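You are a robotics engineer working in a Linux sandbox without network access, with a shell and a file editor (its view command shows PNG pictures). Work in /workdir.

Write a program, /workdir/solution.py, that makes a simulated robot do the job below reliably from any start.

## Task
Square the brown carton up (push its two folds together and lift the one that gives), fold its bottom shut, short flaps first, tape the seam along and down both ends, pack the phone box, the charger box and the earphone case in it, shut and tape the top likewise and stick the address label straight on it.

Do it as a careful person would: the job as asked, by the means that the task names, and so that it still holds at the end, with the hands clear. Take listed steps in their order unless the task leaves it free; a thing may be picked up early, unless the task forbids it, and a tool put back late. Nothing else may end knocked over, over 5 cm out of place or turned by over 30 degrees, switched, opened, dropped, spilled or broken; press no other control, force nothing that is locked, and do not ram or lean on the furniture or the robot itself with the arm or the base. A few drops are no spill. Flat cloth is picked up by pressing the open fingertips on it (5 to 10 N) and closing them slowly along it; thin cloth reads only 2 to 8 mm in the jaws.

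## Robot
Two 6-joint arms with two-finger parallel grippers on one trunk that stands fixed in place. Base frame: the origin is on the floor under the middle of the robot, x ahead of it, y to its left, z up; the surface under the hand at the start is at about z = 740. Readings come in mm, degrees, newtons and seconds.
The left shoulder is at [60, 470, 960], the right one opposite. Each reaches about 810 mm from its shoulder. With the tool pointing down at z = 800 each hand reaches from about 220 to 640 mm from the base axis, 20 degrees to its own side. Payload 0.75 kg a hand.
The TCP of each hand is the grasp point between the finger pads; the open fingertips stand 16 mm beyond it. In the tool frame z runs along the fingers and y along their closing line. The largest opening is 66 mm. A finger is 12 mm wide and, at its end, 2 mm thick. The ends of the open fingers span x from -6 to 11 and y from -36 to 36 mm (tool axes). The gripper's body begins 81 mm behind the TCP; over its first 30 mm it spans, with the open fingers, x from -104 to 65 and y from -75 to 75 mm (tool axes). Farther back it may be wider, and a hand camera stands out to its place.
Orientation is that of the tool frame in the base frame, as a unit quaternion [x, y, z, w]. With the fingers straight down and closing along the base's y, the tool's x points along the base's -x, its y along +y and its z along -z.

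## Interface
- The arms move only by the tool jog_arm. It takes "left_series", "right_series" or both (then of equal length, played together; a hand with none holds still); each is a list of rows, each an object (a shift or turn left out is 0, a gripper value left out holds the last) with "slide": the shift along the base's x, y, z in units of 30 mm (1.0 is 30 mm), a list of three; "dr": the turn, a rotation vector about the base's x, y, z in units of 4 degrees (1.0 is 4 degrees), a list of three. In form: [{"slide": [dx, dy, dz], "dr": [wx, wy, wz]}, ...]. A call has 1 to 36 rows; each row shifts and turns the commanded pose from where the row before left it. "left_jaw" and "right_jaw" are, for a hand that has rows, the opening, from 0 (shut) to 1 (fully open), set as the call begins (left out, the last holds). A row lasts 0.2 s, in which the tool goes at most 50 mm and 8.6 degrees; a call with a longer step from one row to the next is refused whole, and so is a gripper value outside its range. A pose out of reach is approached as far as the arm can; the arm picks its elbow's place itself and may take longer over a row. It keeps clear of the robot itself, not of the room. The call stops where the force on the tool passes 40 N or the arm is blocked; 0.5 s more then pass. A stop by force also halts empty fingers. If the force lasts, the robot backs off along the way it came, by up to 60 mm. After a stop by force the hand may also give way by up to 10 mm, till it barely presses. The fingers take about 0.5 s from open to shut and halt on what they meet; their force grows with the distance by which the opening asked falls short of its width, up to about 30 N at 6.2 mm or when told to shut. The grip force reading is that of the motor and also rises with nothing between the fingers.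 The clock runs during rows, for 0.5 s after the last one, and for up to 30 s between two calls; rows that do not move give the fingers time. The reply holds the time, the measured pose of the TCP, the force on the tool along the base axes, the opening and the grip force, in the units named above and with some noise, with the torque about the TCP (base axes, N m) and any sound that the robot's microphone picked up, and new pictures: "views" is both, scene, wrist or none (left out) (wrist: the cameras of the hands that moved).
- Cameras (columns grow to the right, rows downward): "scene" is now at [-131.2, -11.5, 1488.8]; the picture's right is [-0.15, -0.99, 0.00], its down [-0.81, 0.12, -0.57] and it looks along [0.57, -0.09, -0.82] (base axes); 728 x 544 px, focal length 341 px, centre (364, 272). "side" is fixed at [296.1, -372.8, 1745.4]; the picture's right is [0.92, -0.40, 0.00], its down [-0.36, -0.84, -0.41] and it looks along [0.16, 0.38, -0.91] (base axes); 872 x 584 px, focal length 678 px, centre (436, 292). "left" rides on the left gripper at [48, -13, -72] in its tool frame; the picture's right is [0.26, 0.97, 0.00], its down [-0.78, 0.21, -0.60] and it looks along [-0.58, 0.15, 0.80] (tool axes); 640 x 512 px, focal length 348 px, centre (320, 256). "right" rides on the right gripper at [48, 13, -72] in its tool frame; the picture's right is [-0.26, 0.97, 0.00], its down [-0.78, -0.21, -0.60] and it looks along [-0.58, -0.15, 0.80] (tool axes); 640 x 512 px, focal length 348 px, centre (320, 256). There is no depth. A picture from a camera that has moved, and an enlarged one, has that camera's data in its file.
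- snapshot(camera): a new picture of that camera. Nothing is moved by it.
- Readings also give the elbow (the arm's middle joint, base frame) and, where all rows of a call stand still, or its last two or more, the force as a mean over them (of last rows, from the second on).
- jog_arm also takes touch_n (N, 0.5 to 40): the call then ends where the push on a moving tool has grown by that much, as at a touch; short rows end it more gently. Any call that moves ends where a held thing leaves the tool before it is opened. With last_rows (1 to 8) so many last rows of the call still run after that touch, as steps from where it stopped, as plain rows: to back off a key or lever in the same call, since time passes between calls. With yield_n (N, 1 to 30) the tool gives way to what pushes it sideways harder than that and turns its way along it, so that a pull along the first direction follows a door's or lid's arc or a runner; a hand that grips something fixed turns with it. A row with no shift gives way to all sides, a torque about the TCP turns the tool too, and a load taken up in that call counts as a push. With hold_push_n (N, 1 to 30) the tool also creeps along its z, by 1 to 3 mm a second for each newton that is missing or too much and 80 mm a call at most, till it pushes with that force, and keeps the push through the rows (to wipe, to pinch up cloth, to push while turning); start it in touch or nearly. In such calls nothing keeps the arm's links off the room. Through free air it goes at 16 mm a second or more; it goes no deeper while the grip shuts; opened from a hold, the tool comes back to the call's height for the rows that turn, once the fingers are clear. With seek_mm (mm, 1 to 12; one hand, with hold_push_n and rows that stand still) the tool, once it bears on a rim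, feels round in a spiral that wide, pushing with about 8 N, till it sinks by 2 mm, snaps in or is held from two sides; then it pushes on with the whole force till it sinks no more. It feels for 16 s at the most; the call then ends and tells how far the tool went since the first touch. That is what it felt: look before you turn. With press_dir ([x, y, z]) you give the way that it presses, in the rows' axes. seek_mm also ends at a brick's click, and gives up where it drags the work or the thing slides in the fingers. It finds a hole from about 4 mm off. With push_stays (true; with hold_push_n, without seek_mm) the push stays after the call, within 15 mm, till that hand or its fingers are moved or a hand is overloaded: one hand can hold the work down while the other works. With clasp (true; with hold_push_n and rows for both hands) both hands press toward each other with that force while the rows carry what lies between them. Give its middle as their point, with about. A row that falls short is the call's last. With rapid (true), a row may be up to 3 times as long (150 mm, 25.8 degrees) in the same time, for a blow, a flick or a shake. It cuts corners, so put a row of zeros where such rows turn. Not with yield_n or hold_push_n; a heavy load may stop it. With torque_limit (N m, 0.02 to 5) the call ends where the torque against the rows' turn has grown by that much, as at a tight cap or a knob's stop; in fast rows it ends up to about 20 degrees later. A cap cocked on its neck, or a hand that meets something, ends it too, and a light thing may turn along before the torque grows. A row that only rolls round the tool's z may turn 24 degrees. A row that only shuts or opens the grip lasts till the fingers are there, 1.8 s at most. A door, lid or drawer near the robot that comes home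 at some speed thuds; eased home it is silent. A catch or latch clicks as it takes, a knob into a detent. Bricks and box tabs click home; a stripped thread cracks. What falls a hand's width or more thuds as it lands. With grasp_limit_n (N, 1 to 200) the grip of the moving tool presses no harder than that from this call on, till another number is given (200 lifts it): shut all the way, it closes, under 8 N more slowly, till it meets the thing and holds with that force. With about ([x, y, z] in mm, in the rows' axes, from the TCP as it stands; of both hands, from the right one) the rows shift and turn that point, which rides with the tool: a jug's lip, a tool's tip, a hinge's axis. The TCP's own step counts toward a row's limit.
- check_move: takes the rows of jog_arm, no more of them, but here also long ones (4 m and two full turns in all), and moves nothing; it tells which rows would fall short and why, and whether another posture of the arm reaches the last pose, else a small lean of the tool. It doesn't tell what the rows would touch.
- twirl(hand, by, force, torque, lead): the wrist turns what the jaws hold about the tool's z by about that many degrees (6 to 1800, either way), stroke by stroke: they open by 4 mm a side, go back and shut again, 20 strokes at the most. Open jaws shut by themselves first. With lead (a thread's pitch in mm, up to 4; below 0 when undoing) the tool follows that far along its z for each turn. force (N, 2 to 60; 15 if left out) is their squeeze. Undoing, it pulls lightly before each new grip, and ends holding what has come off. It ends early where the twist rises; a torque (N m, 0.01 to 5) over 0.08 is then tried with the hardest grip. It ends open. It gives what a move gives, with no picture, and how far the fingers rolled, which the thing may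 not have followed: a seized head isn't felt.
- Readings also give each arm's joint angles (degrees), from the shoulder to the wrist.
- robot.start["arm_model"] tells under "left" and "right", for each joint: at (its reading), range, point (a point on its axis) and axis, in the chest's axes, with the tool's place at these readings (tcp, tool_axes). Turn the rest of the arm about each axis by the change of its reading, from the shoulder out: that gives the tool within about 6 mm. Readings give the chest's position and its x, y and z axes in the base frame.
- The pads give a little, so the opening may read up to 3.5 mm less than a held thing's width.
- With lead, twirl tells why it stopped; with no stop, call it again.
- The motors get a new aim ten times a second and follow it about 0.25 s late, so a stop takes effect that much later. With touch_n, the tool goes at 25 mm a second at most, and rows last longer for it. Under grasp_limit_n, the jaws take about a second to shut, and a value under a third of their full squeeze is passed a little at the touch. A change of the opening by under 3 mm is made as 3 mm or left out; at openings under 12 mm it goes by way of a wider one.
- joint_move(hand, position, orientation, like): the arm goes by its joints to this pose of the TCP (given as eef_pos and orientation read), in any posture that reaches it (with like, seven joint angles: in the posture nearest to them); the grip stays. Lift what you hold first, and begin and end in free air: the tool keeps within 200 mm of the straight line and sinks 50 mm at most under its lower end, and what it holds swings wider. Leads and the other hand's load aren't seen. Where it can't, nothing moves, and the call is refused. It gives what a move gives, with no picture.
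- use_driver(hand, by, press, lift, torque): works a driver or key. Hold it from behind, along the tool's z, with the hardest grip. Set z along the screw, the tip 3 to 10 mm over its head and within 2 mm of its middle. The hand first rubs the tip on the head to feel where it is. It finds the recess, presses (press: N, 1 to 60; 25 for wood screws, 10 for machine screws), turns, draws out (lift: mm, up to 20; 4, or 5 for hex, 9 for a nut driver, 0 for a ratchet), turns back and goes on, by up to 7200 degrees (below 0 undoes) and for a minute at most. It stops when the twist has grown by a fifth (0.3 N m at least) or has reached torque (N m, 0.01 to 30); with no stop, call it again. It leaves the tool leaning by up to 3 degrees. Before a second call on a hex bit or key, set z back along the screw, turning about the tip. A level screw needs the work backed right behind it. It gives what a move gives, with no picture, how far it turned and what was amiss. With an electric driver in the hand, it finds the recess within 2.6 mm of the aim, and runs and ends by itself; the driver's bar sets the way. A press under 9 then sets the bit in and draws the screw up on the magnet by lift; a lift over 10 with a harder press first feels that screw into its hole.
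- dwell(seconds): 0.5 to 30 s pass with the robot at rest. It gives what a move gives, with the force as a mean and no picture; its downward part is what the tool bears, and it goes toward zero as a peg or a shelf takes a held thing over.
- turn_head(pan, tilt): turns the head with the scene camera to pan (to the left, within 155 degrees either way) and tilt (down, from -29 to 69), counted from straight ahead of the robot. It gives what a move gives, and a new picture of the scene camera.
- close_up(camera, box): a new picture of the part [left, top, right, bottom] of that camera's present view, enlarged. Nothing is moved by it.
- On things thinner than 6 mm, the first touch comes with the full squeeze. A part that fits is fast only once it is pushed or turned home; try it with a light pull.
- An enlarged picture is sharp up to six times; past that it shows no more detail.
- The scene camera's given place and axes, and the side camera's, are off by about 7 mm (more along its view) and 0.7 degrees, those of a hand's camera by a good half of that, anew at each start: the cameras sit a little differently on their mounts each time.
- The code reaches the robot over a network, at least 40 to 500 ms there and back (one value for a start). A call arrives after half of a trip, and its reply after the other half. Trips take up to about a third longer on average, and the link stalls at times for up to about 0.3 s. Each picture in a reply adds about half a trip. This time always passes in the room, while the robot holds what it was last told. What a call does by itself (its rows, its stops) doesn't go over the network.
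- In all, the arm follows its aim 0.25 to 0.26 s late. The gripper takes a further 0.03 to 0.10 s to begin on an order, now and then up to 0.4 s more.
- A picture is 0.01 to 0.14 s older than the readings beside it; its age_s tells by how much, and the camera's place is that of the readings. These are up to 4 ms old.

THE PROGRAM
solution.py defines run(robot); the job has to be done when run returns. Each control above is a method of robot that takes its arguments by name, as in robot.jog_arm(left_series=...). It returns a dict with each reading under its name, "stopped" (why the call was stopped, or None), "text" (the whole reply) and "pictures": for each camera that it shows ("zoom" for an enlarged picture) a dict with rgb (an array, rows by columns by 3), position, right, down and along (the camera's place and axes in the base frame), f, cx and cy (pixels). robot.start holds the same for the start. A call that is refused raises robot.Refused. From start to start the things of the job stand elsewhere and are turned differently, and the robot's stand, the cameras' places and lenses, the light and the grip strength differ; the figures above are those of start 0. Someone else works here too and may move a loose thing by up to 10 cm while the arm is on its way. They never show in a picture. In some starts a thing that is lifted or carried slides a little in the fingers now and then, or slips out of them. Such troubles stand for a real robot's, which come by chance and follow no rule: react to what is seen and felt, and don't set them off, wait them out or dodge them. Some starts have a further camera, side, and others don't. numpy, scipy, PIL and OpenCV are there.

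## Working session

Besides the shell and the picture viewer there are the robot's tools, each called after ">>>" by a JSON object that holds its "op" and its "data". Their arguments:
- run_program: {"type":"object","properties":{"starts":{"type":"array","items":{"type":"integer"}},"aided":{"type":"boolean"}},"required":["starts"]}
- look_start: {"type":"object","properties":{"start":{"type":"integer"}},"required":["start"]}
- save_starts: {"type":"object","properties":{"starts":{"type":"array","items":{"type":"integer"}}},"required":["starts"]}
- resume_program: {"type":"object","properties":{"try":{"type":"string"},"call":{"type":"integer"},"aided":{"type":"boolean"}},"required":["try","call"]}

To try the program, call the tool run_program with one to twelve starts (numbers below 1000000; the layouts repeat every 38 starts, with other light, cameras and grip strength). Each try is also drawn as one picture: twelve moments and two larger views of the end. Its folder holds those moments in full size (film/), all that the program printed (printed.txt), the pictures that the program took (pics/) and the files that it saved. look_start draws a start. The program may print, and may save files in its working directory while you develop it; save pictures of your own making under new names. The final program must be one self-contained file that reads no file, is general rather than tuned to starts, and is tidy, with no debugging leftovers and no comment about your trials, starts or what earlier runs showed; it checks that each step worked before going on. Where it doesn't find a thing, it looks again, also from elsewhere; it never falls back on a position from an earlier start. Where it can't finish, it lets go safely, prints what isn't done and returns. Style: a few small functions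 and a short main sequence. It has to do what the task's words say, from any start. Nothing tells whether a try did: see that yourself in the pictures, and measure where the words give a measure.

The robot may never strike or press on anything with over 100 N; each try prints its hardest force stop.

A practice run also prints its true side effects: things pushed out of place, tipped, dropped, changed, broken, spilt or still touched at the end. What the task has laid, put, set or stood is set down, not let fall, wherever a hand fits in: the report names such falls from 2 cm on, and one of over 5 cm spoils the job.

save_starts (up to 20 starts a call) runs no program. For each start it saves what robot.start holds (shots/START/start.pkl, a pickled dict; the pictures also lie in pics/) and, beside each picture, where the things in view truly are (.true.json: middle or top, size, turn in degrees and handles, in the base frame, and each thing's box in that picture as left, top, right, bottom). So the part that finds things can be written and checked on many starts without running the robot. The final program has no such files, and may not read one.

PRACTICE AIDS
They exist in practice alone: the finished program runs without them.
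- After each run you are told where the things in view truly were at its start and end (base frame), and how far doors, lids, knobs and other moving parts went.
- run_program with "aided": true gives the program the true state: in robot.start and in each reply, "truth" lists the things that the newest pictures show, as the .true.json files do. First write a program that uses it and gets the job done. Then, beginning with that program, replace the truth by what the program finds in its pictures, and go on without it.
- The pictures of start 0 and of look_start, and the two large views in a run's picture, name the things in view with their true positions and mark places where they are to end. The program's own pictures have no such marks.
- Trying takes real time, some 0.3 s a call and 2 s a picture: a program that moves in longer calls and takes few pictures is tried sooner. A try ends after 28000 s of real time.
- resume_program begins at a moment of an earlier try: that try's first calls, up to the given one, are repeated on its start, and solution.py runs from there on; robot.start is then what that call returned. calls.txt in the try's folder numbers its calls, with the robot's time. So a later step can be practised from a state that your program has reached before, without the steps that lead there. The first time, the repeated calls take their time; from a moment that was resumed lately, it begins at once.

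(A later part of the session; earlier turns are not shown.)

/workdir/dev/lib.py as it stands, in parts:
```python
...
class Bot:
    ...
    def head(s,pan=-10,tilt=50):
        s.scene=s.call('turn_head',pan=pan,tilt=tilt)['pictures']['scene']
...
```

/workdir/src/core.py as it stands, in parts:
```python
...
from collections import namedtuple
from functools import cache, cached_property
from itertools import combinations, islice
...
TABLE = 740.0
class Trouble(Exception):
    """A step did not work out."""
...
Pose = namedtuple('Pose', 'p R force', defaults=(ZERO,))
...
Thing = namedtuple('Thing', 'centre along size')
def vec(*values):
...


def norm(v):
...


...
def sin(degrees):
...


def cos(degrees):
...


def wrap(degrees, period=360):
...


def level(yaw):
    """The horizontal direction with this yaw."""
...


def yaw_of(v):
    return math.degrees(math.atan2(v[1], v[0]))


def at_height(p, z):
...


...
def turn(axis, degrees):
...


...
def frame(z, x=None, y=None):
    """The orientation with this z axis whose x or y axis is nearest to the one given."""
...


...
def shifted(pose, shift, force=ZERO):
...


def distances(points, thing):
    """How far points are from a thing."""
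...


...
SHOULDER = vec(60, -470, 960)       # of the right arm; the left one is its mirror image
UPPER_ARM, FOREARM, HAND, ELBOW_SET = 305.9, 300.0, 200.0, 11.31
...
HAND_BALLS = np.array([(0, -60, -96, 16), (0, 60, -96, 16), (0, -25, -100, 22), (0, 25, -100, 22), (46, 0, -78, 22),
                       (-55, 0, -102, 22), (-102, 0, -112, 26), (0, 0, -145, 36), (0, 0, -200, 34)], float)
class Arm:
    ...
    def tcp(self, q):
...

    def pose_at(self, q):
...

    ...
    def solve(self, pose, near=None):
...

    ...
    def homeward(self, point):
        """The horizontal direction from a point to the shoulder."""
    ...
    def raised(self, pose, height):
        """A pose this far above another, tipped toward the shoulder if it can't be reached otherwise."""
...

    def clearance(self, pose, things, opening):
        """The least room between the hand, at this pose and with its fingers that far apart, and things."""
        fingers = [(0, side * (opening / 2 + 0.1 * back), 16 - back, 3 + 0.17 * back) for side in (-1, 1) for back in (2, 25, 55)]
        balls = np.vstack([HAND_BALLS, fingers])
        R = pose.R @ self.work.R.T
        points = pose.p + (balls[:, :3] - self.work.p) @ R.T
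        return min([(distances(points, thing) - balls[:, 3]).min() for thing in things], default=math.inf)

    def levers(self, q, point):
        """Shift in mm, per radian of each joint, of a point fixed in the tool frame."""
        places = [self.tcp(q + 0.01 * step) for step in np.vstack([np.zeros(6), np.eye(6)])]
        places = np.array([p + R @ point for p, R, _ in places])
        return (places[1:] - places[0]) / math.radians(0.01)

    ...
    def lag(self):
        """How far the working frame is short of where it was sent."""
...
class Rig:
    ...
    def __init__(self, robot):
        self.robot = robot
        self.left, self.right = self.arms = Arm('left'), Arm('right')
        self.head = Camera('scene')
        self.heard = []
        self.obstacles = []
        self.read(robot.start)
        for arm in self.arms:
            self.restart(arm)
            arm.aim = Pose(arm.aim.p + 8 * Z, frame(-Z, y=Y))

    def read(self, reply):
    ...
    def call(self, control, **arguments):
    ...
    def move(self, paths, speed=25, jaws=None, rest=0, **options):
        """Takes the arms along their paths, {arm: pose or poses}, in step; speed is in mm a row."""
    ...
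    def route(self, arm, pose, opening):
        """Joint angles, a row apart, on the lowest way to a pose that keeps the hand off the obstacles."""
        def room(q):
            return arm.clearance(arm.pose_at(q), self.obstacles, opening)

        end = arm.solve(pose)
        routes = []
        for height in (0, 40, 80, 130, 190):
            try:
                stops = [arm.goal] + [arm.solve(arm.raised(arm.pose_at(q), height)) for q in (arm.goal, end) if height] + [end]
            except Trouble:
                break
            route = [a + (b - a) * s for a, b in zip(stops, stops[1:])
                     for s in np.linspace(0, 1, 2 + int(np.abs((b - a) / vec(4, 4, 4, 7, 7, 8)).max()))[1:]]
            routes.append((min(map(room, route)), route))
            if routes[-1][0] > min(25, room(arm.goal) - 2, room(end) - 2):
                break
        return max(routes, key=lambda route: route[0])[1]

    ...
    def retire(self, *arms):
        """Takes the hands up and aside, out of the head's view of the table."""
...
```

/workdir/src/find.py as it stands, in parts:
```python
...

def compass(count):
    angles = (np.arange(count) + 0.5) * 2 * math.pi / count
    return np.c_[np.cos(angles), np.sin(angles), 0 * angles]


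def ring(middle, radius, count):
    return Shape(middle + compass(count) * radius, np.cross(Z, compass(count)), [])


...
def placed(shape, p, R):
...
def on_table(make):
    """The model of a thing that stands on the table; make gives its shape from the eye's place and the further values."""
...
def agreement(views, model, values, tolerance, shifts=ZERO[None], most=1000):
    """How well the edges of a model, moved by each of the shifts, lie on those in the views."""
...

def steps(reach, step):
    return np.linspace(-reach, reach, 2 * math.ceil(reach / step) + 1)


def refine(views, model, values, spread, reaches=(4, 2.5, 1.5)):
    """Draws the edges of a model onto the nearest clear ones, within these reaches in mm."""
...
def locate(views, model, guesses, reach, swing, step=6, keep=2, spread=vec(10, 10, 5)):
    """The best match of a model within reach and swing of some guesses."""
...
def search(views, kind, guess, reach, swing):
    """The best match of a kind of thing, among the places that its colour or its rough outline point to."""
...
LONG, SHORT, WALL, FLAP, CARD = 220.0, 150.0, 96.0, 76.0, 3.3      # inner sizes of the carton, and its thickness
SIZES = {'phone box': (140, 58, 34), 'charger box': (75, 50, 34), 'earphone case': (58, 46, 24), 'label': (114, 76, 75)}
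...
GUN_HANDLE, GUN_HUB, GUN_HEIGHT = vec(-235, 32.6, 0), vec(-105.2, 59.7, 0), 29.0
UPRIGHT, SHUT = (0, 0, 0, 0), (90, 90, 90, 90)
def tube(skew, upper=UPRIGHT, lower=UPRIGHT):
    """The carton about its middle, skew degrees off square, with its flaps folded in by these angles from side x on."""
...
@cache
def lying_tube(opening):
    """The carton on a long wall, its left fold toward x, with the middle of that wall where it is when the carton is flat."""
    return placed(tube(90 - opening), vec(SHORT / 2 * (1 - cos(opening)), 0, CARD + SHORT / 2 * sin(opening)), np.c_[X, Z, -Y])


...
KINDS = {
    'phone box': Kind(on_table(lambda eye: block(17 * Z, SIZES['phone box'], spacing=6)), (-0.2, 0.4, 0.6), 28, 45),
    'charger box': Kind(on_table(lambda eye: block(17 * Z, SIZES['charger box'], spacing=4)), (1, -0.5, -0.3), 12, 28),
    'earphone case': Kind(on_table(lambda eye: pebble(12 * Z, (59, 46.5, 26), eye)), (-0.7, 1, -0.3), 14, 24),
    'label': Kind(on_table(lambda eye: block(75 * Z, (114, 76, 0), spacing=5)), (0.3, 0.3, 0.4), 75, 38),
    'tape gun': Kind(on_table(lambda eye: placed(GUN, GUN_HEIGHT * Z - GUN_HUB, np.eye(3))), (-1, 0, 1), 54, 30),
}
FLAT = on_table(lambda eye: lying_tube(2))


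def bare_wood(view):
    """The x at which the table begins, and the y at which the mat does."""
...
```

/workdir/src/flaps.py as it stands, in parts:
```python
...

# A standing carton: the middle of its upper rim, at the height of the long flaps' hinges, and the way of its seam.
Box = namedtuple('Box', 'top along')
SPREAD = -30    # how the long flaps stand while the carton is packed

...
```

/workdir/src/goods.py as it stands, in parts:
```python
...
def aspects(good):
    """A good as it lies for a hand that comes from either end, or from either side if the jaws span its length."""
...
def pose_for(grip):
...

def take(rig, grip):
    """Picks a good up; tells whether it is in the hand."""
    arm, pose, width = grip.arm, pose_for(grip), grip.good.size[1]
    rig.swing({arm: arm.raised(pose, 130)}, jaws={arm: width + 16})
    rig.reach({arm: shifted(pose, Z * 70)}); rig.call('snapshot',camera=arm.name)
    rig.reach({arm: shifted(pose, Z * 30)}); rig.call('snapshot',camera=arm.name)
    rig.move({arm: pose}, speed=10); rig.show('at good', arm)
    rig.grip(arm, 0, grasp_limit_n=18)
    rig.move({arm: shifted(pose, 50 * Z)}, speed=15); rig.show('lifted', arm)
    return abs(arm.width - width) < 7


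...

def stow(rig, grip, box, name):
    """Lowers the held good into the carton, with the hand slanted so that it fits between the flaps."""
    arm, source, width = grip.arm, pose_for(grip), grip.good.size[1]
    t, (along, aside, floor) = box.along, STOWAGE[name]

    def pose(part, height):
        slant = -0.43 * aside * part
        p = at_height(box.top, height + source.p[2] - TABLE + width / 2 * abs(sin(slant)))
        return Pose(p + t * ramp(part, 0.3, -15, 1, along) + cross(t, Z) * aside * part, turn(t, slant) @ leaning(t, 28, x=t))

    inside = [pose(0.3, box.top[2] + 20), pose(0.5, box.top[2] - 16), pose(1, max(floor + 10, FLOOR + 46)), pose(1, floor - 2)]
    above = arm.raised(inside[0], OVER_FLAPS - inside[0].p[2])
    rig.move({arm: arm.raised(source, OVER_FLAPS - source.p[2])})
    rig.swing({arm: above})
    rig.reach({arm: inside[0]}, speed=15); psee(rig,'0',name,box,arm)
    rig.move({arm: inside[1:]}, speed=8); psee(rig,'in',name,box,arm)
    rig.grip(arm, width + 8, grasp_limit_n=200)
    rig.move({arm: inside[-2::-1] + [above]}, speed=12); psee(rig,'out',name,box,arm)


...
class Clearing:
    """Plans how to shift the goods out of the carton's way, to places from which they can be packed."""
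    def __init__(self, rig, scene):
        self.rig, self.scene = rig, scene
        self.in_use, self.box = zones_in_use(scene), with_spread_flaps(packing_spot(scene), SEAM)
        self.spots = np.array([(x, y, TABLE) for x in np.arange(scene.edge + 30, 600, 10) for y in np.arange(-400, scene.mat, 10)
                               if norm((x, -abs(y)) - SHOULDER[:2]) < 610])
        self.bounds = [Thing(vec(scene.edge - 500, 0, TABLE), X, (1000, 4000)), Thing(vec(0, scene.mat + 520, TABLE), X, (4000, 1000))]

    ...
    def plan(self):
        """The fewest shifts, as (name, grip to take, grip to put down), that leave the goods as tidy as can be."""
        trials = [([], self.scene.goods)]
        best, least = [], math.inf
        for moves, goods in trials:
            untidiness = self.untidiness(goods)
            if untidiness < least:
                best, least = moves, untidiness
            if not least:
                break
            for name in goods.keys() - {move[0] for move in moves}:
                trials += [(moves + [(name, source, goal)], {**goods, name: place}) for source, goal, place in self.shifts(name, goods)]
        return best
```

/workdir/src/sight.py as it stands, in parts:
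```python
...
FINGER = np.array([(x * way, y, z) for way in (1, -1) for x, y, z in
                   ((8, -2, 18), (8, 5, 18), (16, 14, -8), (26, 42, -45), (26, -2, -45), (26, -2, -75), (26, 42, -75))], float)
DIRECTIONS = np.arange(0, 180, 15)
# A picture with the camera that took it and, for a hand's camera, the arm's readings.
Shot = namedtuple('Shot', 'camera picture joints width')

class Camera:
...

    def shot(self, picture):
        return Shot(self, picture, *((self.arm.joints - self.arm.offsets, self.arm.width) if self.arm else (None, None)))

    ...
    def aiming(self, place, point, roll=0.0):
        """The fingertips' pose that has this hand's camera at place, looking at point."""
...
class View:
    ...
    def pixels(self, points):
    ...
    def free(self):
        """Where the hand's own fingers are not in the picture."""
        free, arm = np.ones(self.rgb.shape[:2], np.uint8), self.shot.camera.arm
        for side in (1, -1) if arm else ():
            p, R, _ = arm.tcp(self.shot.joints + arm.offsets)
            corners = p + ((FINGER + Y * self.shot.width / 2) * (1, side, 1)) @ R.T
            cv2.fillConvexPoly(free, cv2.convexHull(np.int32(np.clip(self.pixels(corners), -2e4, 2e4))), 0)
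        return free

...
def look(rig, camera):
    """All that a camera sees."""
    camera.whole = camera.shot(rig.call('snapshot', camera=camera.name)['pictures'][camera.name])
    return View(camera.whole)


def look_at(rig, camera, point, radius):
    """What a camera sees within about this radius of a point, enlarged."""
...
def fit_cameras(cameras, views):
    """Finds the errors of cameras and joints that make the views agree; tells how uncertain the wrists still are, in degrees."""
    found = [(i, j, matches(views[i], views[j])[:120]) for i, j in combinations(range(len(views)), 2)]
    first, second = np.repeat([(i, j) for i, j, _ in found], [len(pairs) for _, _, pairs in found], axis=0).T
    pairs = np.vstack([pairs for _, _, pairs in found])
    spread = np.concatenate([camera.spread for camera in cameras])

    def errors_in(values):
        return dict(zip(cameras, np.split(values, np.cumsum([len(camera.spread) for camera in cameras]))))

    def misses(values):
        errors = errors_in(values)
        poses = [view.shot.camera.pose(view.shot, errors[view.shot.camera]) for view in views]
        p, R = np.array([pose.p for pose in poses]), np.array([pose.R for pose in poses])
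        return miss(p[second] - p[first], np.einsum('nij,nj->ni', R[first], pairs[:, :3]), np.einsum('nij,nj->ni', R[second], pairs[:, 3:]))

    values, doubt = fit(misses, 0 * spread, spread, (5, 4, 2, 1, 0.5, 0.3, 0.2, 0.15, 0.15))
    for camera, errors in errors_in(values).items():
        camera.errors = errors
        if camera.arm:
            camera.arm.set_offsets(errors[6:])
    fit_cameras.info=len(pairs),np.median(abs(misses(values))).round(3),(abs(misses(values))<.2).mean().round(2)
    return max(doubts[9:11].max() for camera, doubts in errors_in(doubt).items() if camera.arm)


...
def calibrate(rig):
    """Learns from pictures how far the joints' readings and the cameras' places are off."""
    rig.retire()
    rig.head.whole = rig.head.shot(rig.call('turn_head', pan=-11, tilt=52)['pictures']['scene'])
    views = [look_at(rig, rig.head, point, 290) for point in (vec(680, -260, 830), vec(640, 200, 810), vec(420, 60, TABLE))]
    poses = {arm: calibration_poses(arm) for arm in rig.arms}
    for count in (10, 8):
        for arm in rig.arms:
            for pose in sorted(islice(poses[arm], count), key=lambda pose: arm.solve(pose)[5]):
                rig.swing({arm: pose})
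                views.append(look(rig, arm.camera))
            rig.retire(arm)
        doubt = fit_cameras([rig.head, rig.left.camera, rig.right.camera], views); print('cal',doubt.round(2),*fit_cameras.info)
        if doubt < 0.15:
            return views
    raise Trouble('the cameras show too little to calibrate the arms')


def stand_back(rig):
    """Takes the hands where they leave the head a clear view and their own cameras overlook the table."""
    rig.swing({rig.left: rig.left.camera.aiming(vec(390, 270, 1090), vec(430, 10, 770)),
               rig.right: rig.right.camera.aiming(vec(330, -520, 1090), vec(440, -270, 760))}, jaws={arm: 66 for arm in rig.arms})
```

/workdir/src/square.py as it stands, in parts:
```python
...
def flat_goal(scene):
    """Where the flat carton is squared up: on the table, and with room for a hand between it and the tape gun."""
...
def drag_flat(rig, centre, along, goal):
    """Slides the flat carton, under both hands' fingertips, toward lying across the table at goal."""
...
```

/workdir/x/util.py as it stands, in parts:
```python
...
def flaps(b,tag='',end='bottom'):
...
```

View /workdir/tmp/a.png

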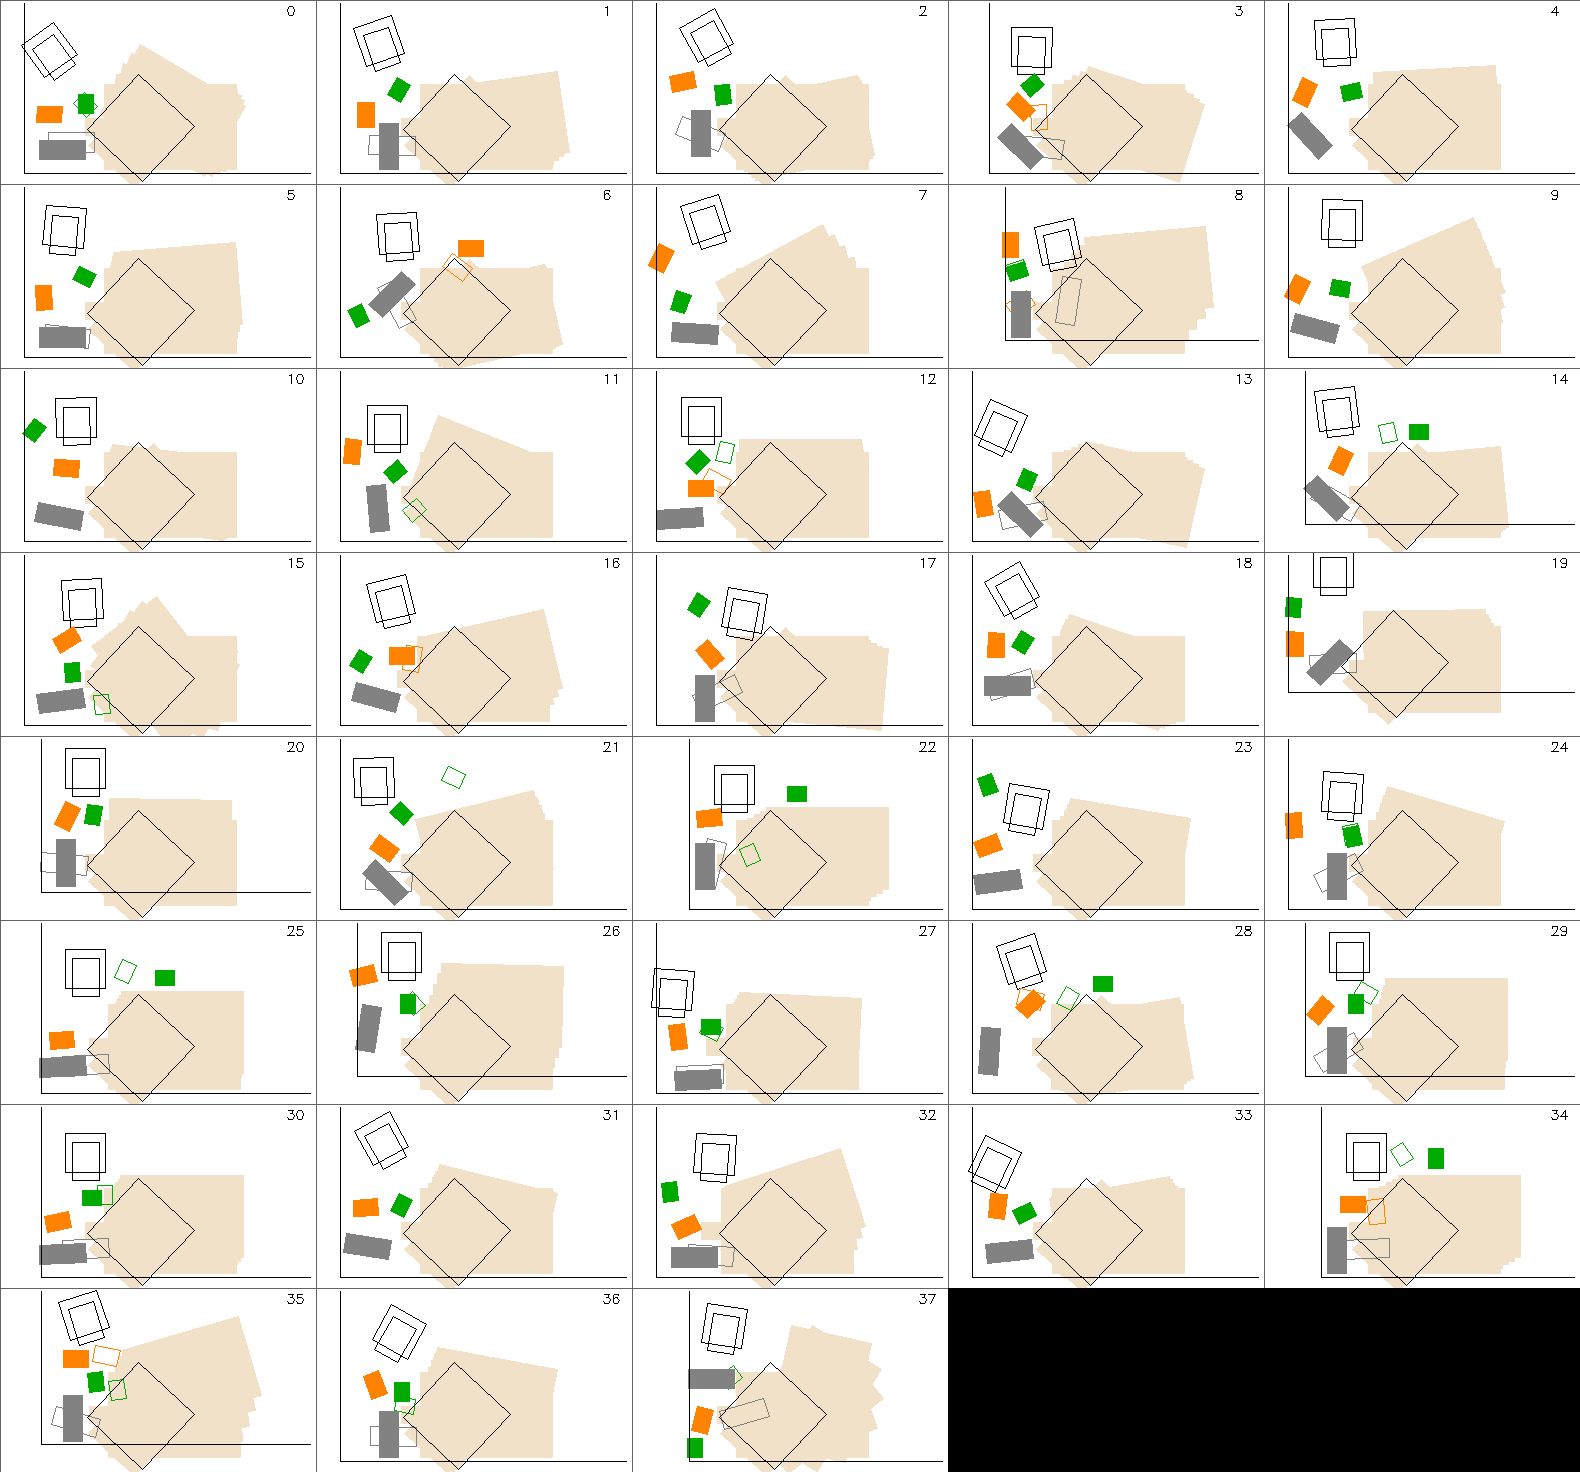

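```bash
cd /workdir
python3 - <<'E'
def sub(p,*pairs):
    p='/workdir/'+p; s=open(p).read()
    for a,b in zip(pairs[::2],pairs[1::2]):
        assert a in s,(p,a)
        s=s.replace(a,b)
    open(p,'w').write(s)
open('/workdir/ed.py','w').write('''def sub(p,*pairs):
    p='/workdir/'+p; s=open(p).read()
    for a,b in zip(pairs[::2],pairs[1::2]):
        assert a in s,(p,a)
        s=s.replace(a,b)
    open(p,'w').write(s)
def between(p,a,b,new):
    p='/workdir/'+p; s=open(p).read(); i=s.index(a); j=s.index(b,i) if b else len(s)
    open(p,'w').write(s[:i]+new+s[j:])
''')
import sys; sys.path.insert(0,'/workdir')
from ed import *
sub('src/goods.py',"for name in goods.keys() - {move[0] for move in moves}:","for name in [name for name in goods if all(name != move[0] for move in moves)]:",
 "np.arange(scene.edge + 30, 600, 10)","scene.edge + np.arange(30, 350, 10)")
between('src/core.py','    def clearance(','    def levers(','''    def hand_balls(self, pose, opening):
        """The middles and radii of balls that make up the hand at this pose, with its fingers that far apart."""
        fingers = [(0, side * (opening / 2 + 0.1 * back), 16 - back, 3 + 0.17 * back) for side in (-1, 1) for back in (2, 25, 55)]
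        balls = np.vstack([HAND_BALLS, fingers])
        return pose.p + (balls[:, :3] - self.work.p) @ self.work.R @ pose.R.T, balls[:, 3]

    def clearance(self, pose, things, opening):
        """The least room between the hand and things."""
        middles, radii = self.hand_balls(pose, opening)
        return min([(distances(middles, thing) - radii).min() for thing in things], default=math.inf)

    def limbs(self):
        """The arm as it stands, in groups of balls (middles, radii) whose hulls hold it."""
        q, (middles, radii) = self.joints, self.hand_balls(self.pose, self.width)
        elbow = self.mirror @ (SHOULDER + UPPER_ARM * (level(q[0]) * sin(q[1] + ELBOW_SET) + Z * cos(q[1] + ELBOW_SET)))
        middles, radii = np.vstack([middles, elbow, self.mirror @ SHOULDER]), np.r_[radii + 4, 55, 55]
        return [(middles[group], radii[group]) for group in ([0, 1, 4, 7, 8], [5, 6, 7], [9, 11, 0, 2], [12, 14, 1, 3], [8, 15], [15, 16])]

''')
sub('src/core.py',"""        self.heard = []
        self.obstacles = []
""","""        self.heard = []
        self.scene = Scene()
""","arm.clearance(arm.pose_at(q), self.obstacles, opening)","arm.clearance(arm.pose_at(q), obstacles, opening)","        end = arm.solve(pose)\n        routes = []","        end, obstacles, routes = arm.solve(pose), self.scene.obstacles(), []")
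sub('src/sight.py',"# A picture with the camera that took it and, for a hand's camera, the arm's readings.\nShot = namedtuple('Shot', 'camera picture joints width')",
"# A picture with the camera that took it, the readings of the camera's arm, and the limbs of the others.\nShot = namedtuple('Shot', 'camera picture joints width limbs')",
"""    def shot(self, picture):
        return Shot(self, picture, *((self.arm.joints - self.arm.offsets, self.arm.width) if self.arm else (None, None)))""",
"""    def shot(self, rig, picture):
        readings = (self.arm.joints - self.arm.offsets, self.arm.width) if self.arm else (None, None)
        return Shot(self, picture, *readings, [limb for arm in rig.arms if arm is not self.arm for limb in arm.limbs()])""",
'''        """Where the hand's own fingers are not in the picture."""
        free, arm = np.ones(self.rgb.shape[:2], np.uint8), self.shot.camera.arm
        for side in (1, -1) if arm else ():
            p, R, _ = arm.tcp(self.shot.joints + arm.offsets)
            corners = p + ((FINGER + Y * self.shot.width / 2) * (1, side, 1)) @ R.T
            cv2.fillConvexPoly(free, cv2.convexHull(np.int32(np.clip(self.pixels(corners), -2e4, 2e4))), 0)
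        return free''','''        """Where the robot is not in the picture."""
        free, arm = np.ones(self.rgb.shape[:2], np.uint8), self.shot.camera.arm
        hulls = [(middles + compass(10)[:, None] @ frame(middles[0] - self.p, x=self.R[:, 0]).T * radii[:, None]).reshape(-1, 3)
                 for middles, radii in self.shot.limbs]
        for side in (1, -1) if arm else ():
            p, R, _ = arm.tcp(self.shot.joints + arm.offsets)
            hulls.append(p + ((FINGER + Y * self.shot.width / 2) * (1, side, 1)) @ R.T)
        for corners in hulls:
            if ((corners - self.p) @ self.R[:, 2]).mean() > 0:
                cv2.fillConvexPoly(free, cv2.convexHull(np.int32(np.clip(self.pixels(corners), -2e4, 2e4))), 0)
        return free''',
"camera.shot(rig.call(","camera.shot(rig, rig.call(","rig.head.shot(rig.call(","rig.head.shot(rig, rig.call(",
"; print('cal',doubt.round(2),*fit_cameras.info)","","    fit_cameras.info=len(pairs),np.median(abs(misses(values))).round(3),(abs(misses(values))<.2).mean().round(2)\n","",
"            return views\n","            return\n")
between('src/sight.py','def stand_back',None,'''def views_of(rig, point, radius):
    """Ever more views of a place: the head's, the head's with the hands out of the way, then the hands' own, too."""
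    yield [look_at(rig, rig.head, point, radius)]
    rig.retire()
    views = [look_at(rig, rig.head, point, radius)]
    yield views
    for arm in sorted(rig.arms, key=lambda arm: -arm.side * point[1]):
        place = point + arm.homeward(point) * max(170, norm(arm.mirror @ SHOULDER - point) - 470)
        rig.swing({arm: arm.camera.aiming(at_height(place, 1120), point)}, jaws={arm: 66})
        views = views + [look(rig, arm.camera)]
        rig.retire(arm)
        yield views
''')
s=open('/workdir/src/find.py').read(); a=s.index('def compass'); b=s.index('def ring'); c=s[a:b]
sub('src/find.py',c,''); sub('src/core.py','def yaw_of',c.replace('(count):\n','(count):\n    """Horizontal directions all round."""\n')+'def yaw_of')
sub('src/find.py','@cache\ndef lying_tube','@lru_cache\ndef lying_tube','FLAT = on_table(lambda eye: lying_tube(2))\n','''LYING = on_table(lambda eye, opening=2: lying_tube(opening))
BOTTOM_UP = on_table(lambda eye, skew, *flaps: placed(tube(skew, flaps), Z * (FLAP + WALL / 2), np.eye(3)))
TOP_UP = on_table(lambda eye, skew, *flaps: placed(tube(skew, flaps, SHUT), Z * (CARD / 2 + WALL / 2), np.eye(3)))
''','def steps(reach, step):','''def tune(views, model, values, index, reach, step=4):
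    """The values with one of them changed, within reach, to what suits the views best."""
    options = [values + change * (np.arange(len(values)) == index) for change in steps(reach, step)]
    return max(options, key=lambda option: agreement(views, model, option, 4)[0] - 1e-4 * abs(option - values)[index])


def steps(reach, step):''')
sub('src/core.py','from functools import cache, cached_property','from functools import cache, cached_property, lru_cache')
open('/workdir/src/scene.py','w').write('''# ---------------------------------------------------------------- where things are

# A standing carton: the middle of its upper rim, at the height of the long flaps' hinges, the way of its seam,
# how far it is off square, and how far its upper flaps are folded in, from the side that the seam points to on.
Box = namedtuple('Box', 'top along skew flaps', defaults=(0.0, UPRIGHT))
SURE = {'phone box': 0.33, 'charger box': 0.33, 'earphone case': 0.28, 'label': 0.33, 'tape gun': 0.33, 'carton': 0.22}


class Scene:
    """Where the things of the job were last seen."""

    def __init__(self):
        self.edge = self.mat = self.carton = self.box = self.gun = self.label = None
        self.goods = {}

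    @property
    def feeder(self):
        return [self.label, Thing(self.label.centre + 26 * self.label.along, self.label.along, (120, 122, 75))] if self.label else []

    def obstacles(self):
        gun = self.gun and Thing(at_height(self.gun.p + self.gun.R @ vec(-141, 51, 0), TABLE), self.gun.R[:, 0], (307, 125, 58))
        return [thing for thing in (self.carton, gun, *self.feeder, *self.goods.values()) if thing]

    def note(self, name, values):
        centre, along = vec(*values[:2], TABLE), level(values[2])
        if name == 'tape gun':
            self.gun = Pose(centre + GUN_HEIGHT * Z - turn(Z, values[2]) @ GUN_HUB, turn(Z, values[2]))
        elif name == 'label':
            self.label = Thing(centre, along, SIZES[name])
        else:
            self.goods[name] = Thing(centre, along, SIZES[name])

    def note_box(self, box):
        rise, spread = FLAP * cos(min(map(abs, box.flaps))), -FLAP * sin(min(0, *box.flaps))
        self.box, self.carton = box, Thing(at_height(box.top, TABLE), box.along, (LONG + 8, SHORT + 8 + 2 * spread, box.top[2] - TABLE + rise + 2))


def make_sure(rig, name, point, radius, match_in):
    """Looks, if need be again and from elsewhere, till the views give a good match; gives its values."""
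    for views in views_of(rig, point, radius):
        match = match_in(views)
        if match.score > SURE[name]:
            return match.values
    raise Trouble(f'the {name} is nowhere to be seen')


def find(rig, name, near=None):
    """Finds a good, the label or the tape gun: near a place, or wherever such a thing may lie."""
    middle, reach, swing = {'label': ((610, 110), (170, 200), 50), 'tape gun': ((520, -500), (170, 170), 50)}.get(name, ((450, 10), (220, 290), 90))
    if near is not None:
        middle, reach = near[:2], (125, 125)
    rig.scene.note(name, make_sure(rig, name, vec(*middle, TABLE + 30), max(reach) + 110,
                                   lambda views: search(views, KINDS[name], vec(*middle, 0), reach, swing)))


def confirm(rig, arm, name, centre, along):
    """Looks from a hand at a thing that it is about to take; tells whether it is still there, and notes just where."""
    views = [look(rig, arm.camera)]
    match = locate(views, KINDS[name].model, [vec(*centre[:2], yaw_of(along))], (10, 10), 8, 4, 1)
    if match.score > 0.7 * SURE[name]:
        rig.scene.note(name, match.values)
    return match.score > 0.7 * SURE[name]


def find_flat(rig):
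    values = make_sure(rig, 'carton', vec(430, -170, TABLE), 400, lambda views: locate(views, LYING, [vec(420, -180, 90)], (190, 210), 110, 10, 5))
    rig.scene.carton = Thing(vec(*values[:2], TABLE), level(values[2]), (LONG + SHORT, WALL + 2 * FLAP, 12))
    return rig.scene.carton


def find_tube(rig, flat):
    """The lying carton after it was squeezed: the middle of its lower wall, the way to its left fold, and how far it is open."""
    def match_in(views):
        guesses = [vec(*flat.centre[:2], yaw_of(flat.along), opening) for opening in (2, 30, 55, 70, 80, 90, 100)]
        return locate(views, LYING, guesses, (45, 70), 16, 8, 1, vec(10, 10, 5, 8))

    x, y, yaw, opening = make_sure(rig, 'carton', flat.centre + 60 * Z, 290, match_in)
    base = vec(x, y, TABLE) + level(yaw) * SHORT / 2
    rig.scene.carton = Thing(base, level(yaw), (LONG + 8, WALL + 2 * FLAP, SHORT * sin(opening) + 8))
    return base, level(yaw), opening


def match_box(views, box, reach, swing):
    model = BOTTOM_UP if box.top[2] > TABLE + WALL + FLAP / 2 else TOP_UP
    spread = vec(10, 10, 5, 5, 8, 8, 8, 8)
    values = locate(views, model, [vec(*box.top[:2], yaw_of(box.along), box.skew, *box.flaps)], (reach, reach), swing, 7, 2, spread).values
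    for index, change in ((3, 12), (4, 32), (5, 32), (6, 32), (7, 32)):
        values = tune(views, model, values, index, change)
    return refine(views, model, values, spread)


def box_from(values, box):
    return Box(at_height(values, box.top[2]), level(values[2]), values[3], tuple(values[4:]))


def find_box(rig, box, reach=28, swing=12):
    """Finds the standing carton, which is about as given."""
    values = make_sure(rig, 'carton', box.top - 20 * Z, 190 + reach, lambda views: match_box(views, box, reach, swing))
    rig.scene.note_box(box_from(values, box))
    return rig.scene.box


def survey(rig):
    rig.retire()
    rig.scene.edge, rig.scene.mat = bare_wood(look(rig, rig.head))
    for name in KINDS:
        find(rig, name)
    find_flat(rig)
''')
sub('src/flaps.py',"""# A standing carton: the middle of its upper rim, at the height of the long flaps' hinges, and the way of its seam.
Box = namedtuple('Box', 'top along')
""","")
between('src/goods.py','def take(','def stow(','''def as_seen(grip, good):
    """The same grip on a good that lies a little otherwise."""
    return grip._replace(good=max(aspects(good), key=lambda aspect: aspect.along @ grip.good.along))


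def take(rig, name, grip):
    """Picks a good up and gives the grip it is held with; None, with the good found anew, if it was not where it had been."""
    arm, width = grip.arm, grip.good.size[1]
    rig.retire(rig.arms[arm is rig.left])
    rig.swing({arm: arm.raised(shifted(pose_for(grip), 45 * grip.good.along), 100)}, jaws={arm: width + 18})
    for height in (50, 25):
        if not confirm(rig, arm, name, *rig.scene.goods[name][:2]):
            break
        grip = as_seen(grip, rig.scene.goods[name])
        rig.reach({arm: shifted(pose_for(grip), height * Z)}, speed=15)
    else:
        pose = pose_for(grip)
        rig.move({arm: shifted(pose, 7 * Z)}, speed=6)
        if arm.lag()[2] > -7:
            rig.move({arm: pose}, speed=6)
            rig.grip(arm, 0, grasp_limit_n=18)
            if abs(arm.width + 1.5 - width) < 6:
                del rig.scene.goods[name]
                rig.move({arm: shifted(pose, 50 * Z)}, speed=15)
                return grip
            rig.grip(arm, 66, grasp_limit_n=200)
    rig.move({arm: arm.raised(arm.target, 70)})
    rig.retire(arm)
    find(rig, name, grip.good.centre)
    return None


def put_down(rig, name, grip):
    arm, pose = grip.arm, pose_for(grip)
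    rig.move({arm: arm.raised(arm.target, 50)})
    rig.swing({arm: arm.raised(pose, 100)})
    rig.reach({arm: shifted(pose, 25 * Z)})
    rig.move({arm: shifted(pose, -2 * Z)}, speed=8)
    rig.grip(arm, grip.good.size[1] + 14, grasp_limit_n=200)
    rig.move({arm: [shifted(pose, 50 * Z), arm.raised(pose, 120)]})
    rig.retire(arm)
    find(rig, name, grip.good.centre)


''')
open('/workdir/src/goods.py','a').write('''

def clear_the_way(rig):
    for _ in range(8):
        moves = Clearing(rig, rig.scene).plan()
        if not moves:
            break
        name, source, goal = moves[0]
        if take(rig, name, source):
            put_down(rig, name, goal)
''')
open('/workdir/src/square.py','a').write('''
def line_flat_up(rig):
    """Brings the flat carton to where it is squared up."""
    goal = flat_goal(rig.scene)
    for _ in range(7):
        flat = rig.scene.carton
        if norm(flat.centre - goal) < 14 and abs(wrap(yaw_of(flat.along) - 90)) < 5:
            return
        drag_flat(rig, flat.centre, flat.along, goal)
        rig.retire()
        find_flat(rig)
    raise Trouble('the flat carton does not slide')
''')
E
echo "core sight find scene square goods flaps tape flip label" > src/ORDER; cat src/square.py | sed -n '/^def squeeze_open/,/^def stand/p' | head -5 >/dev/null
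cp x/util.py dev/util_old.py; cp x/wrap.py dev/wrap_old.py; cat runs/106_start8/calls.txt | tail -5
```

```text
69 139.9 s snapshot
70 140.1 s close_up
71 144.1 s jog_arm
72 144.3 s snapshot
73 144.6 s close_up
```

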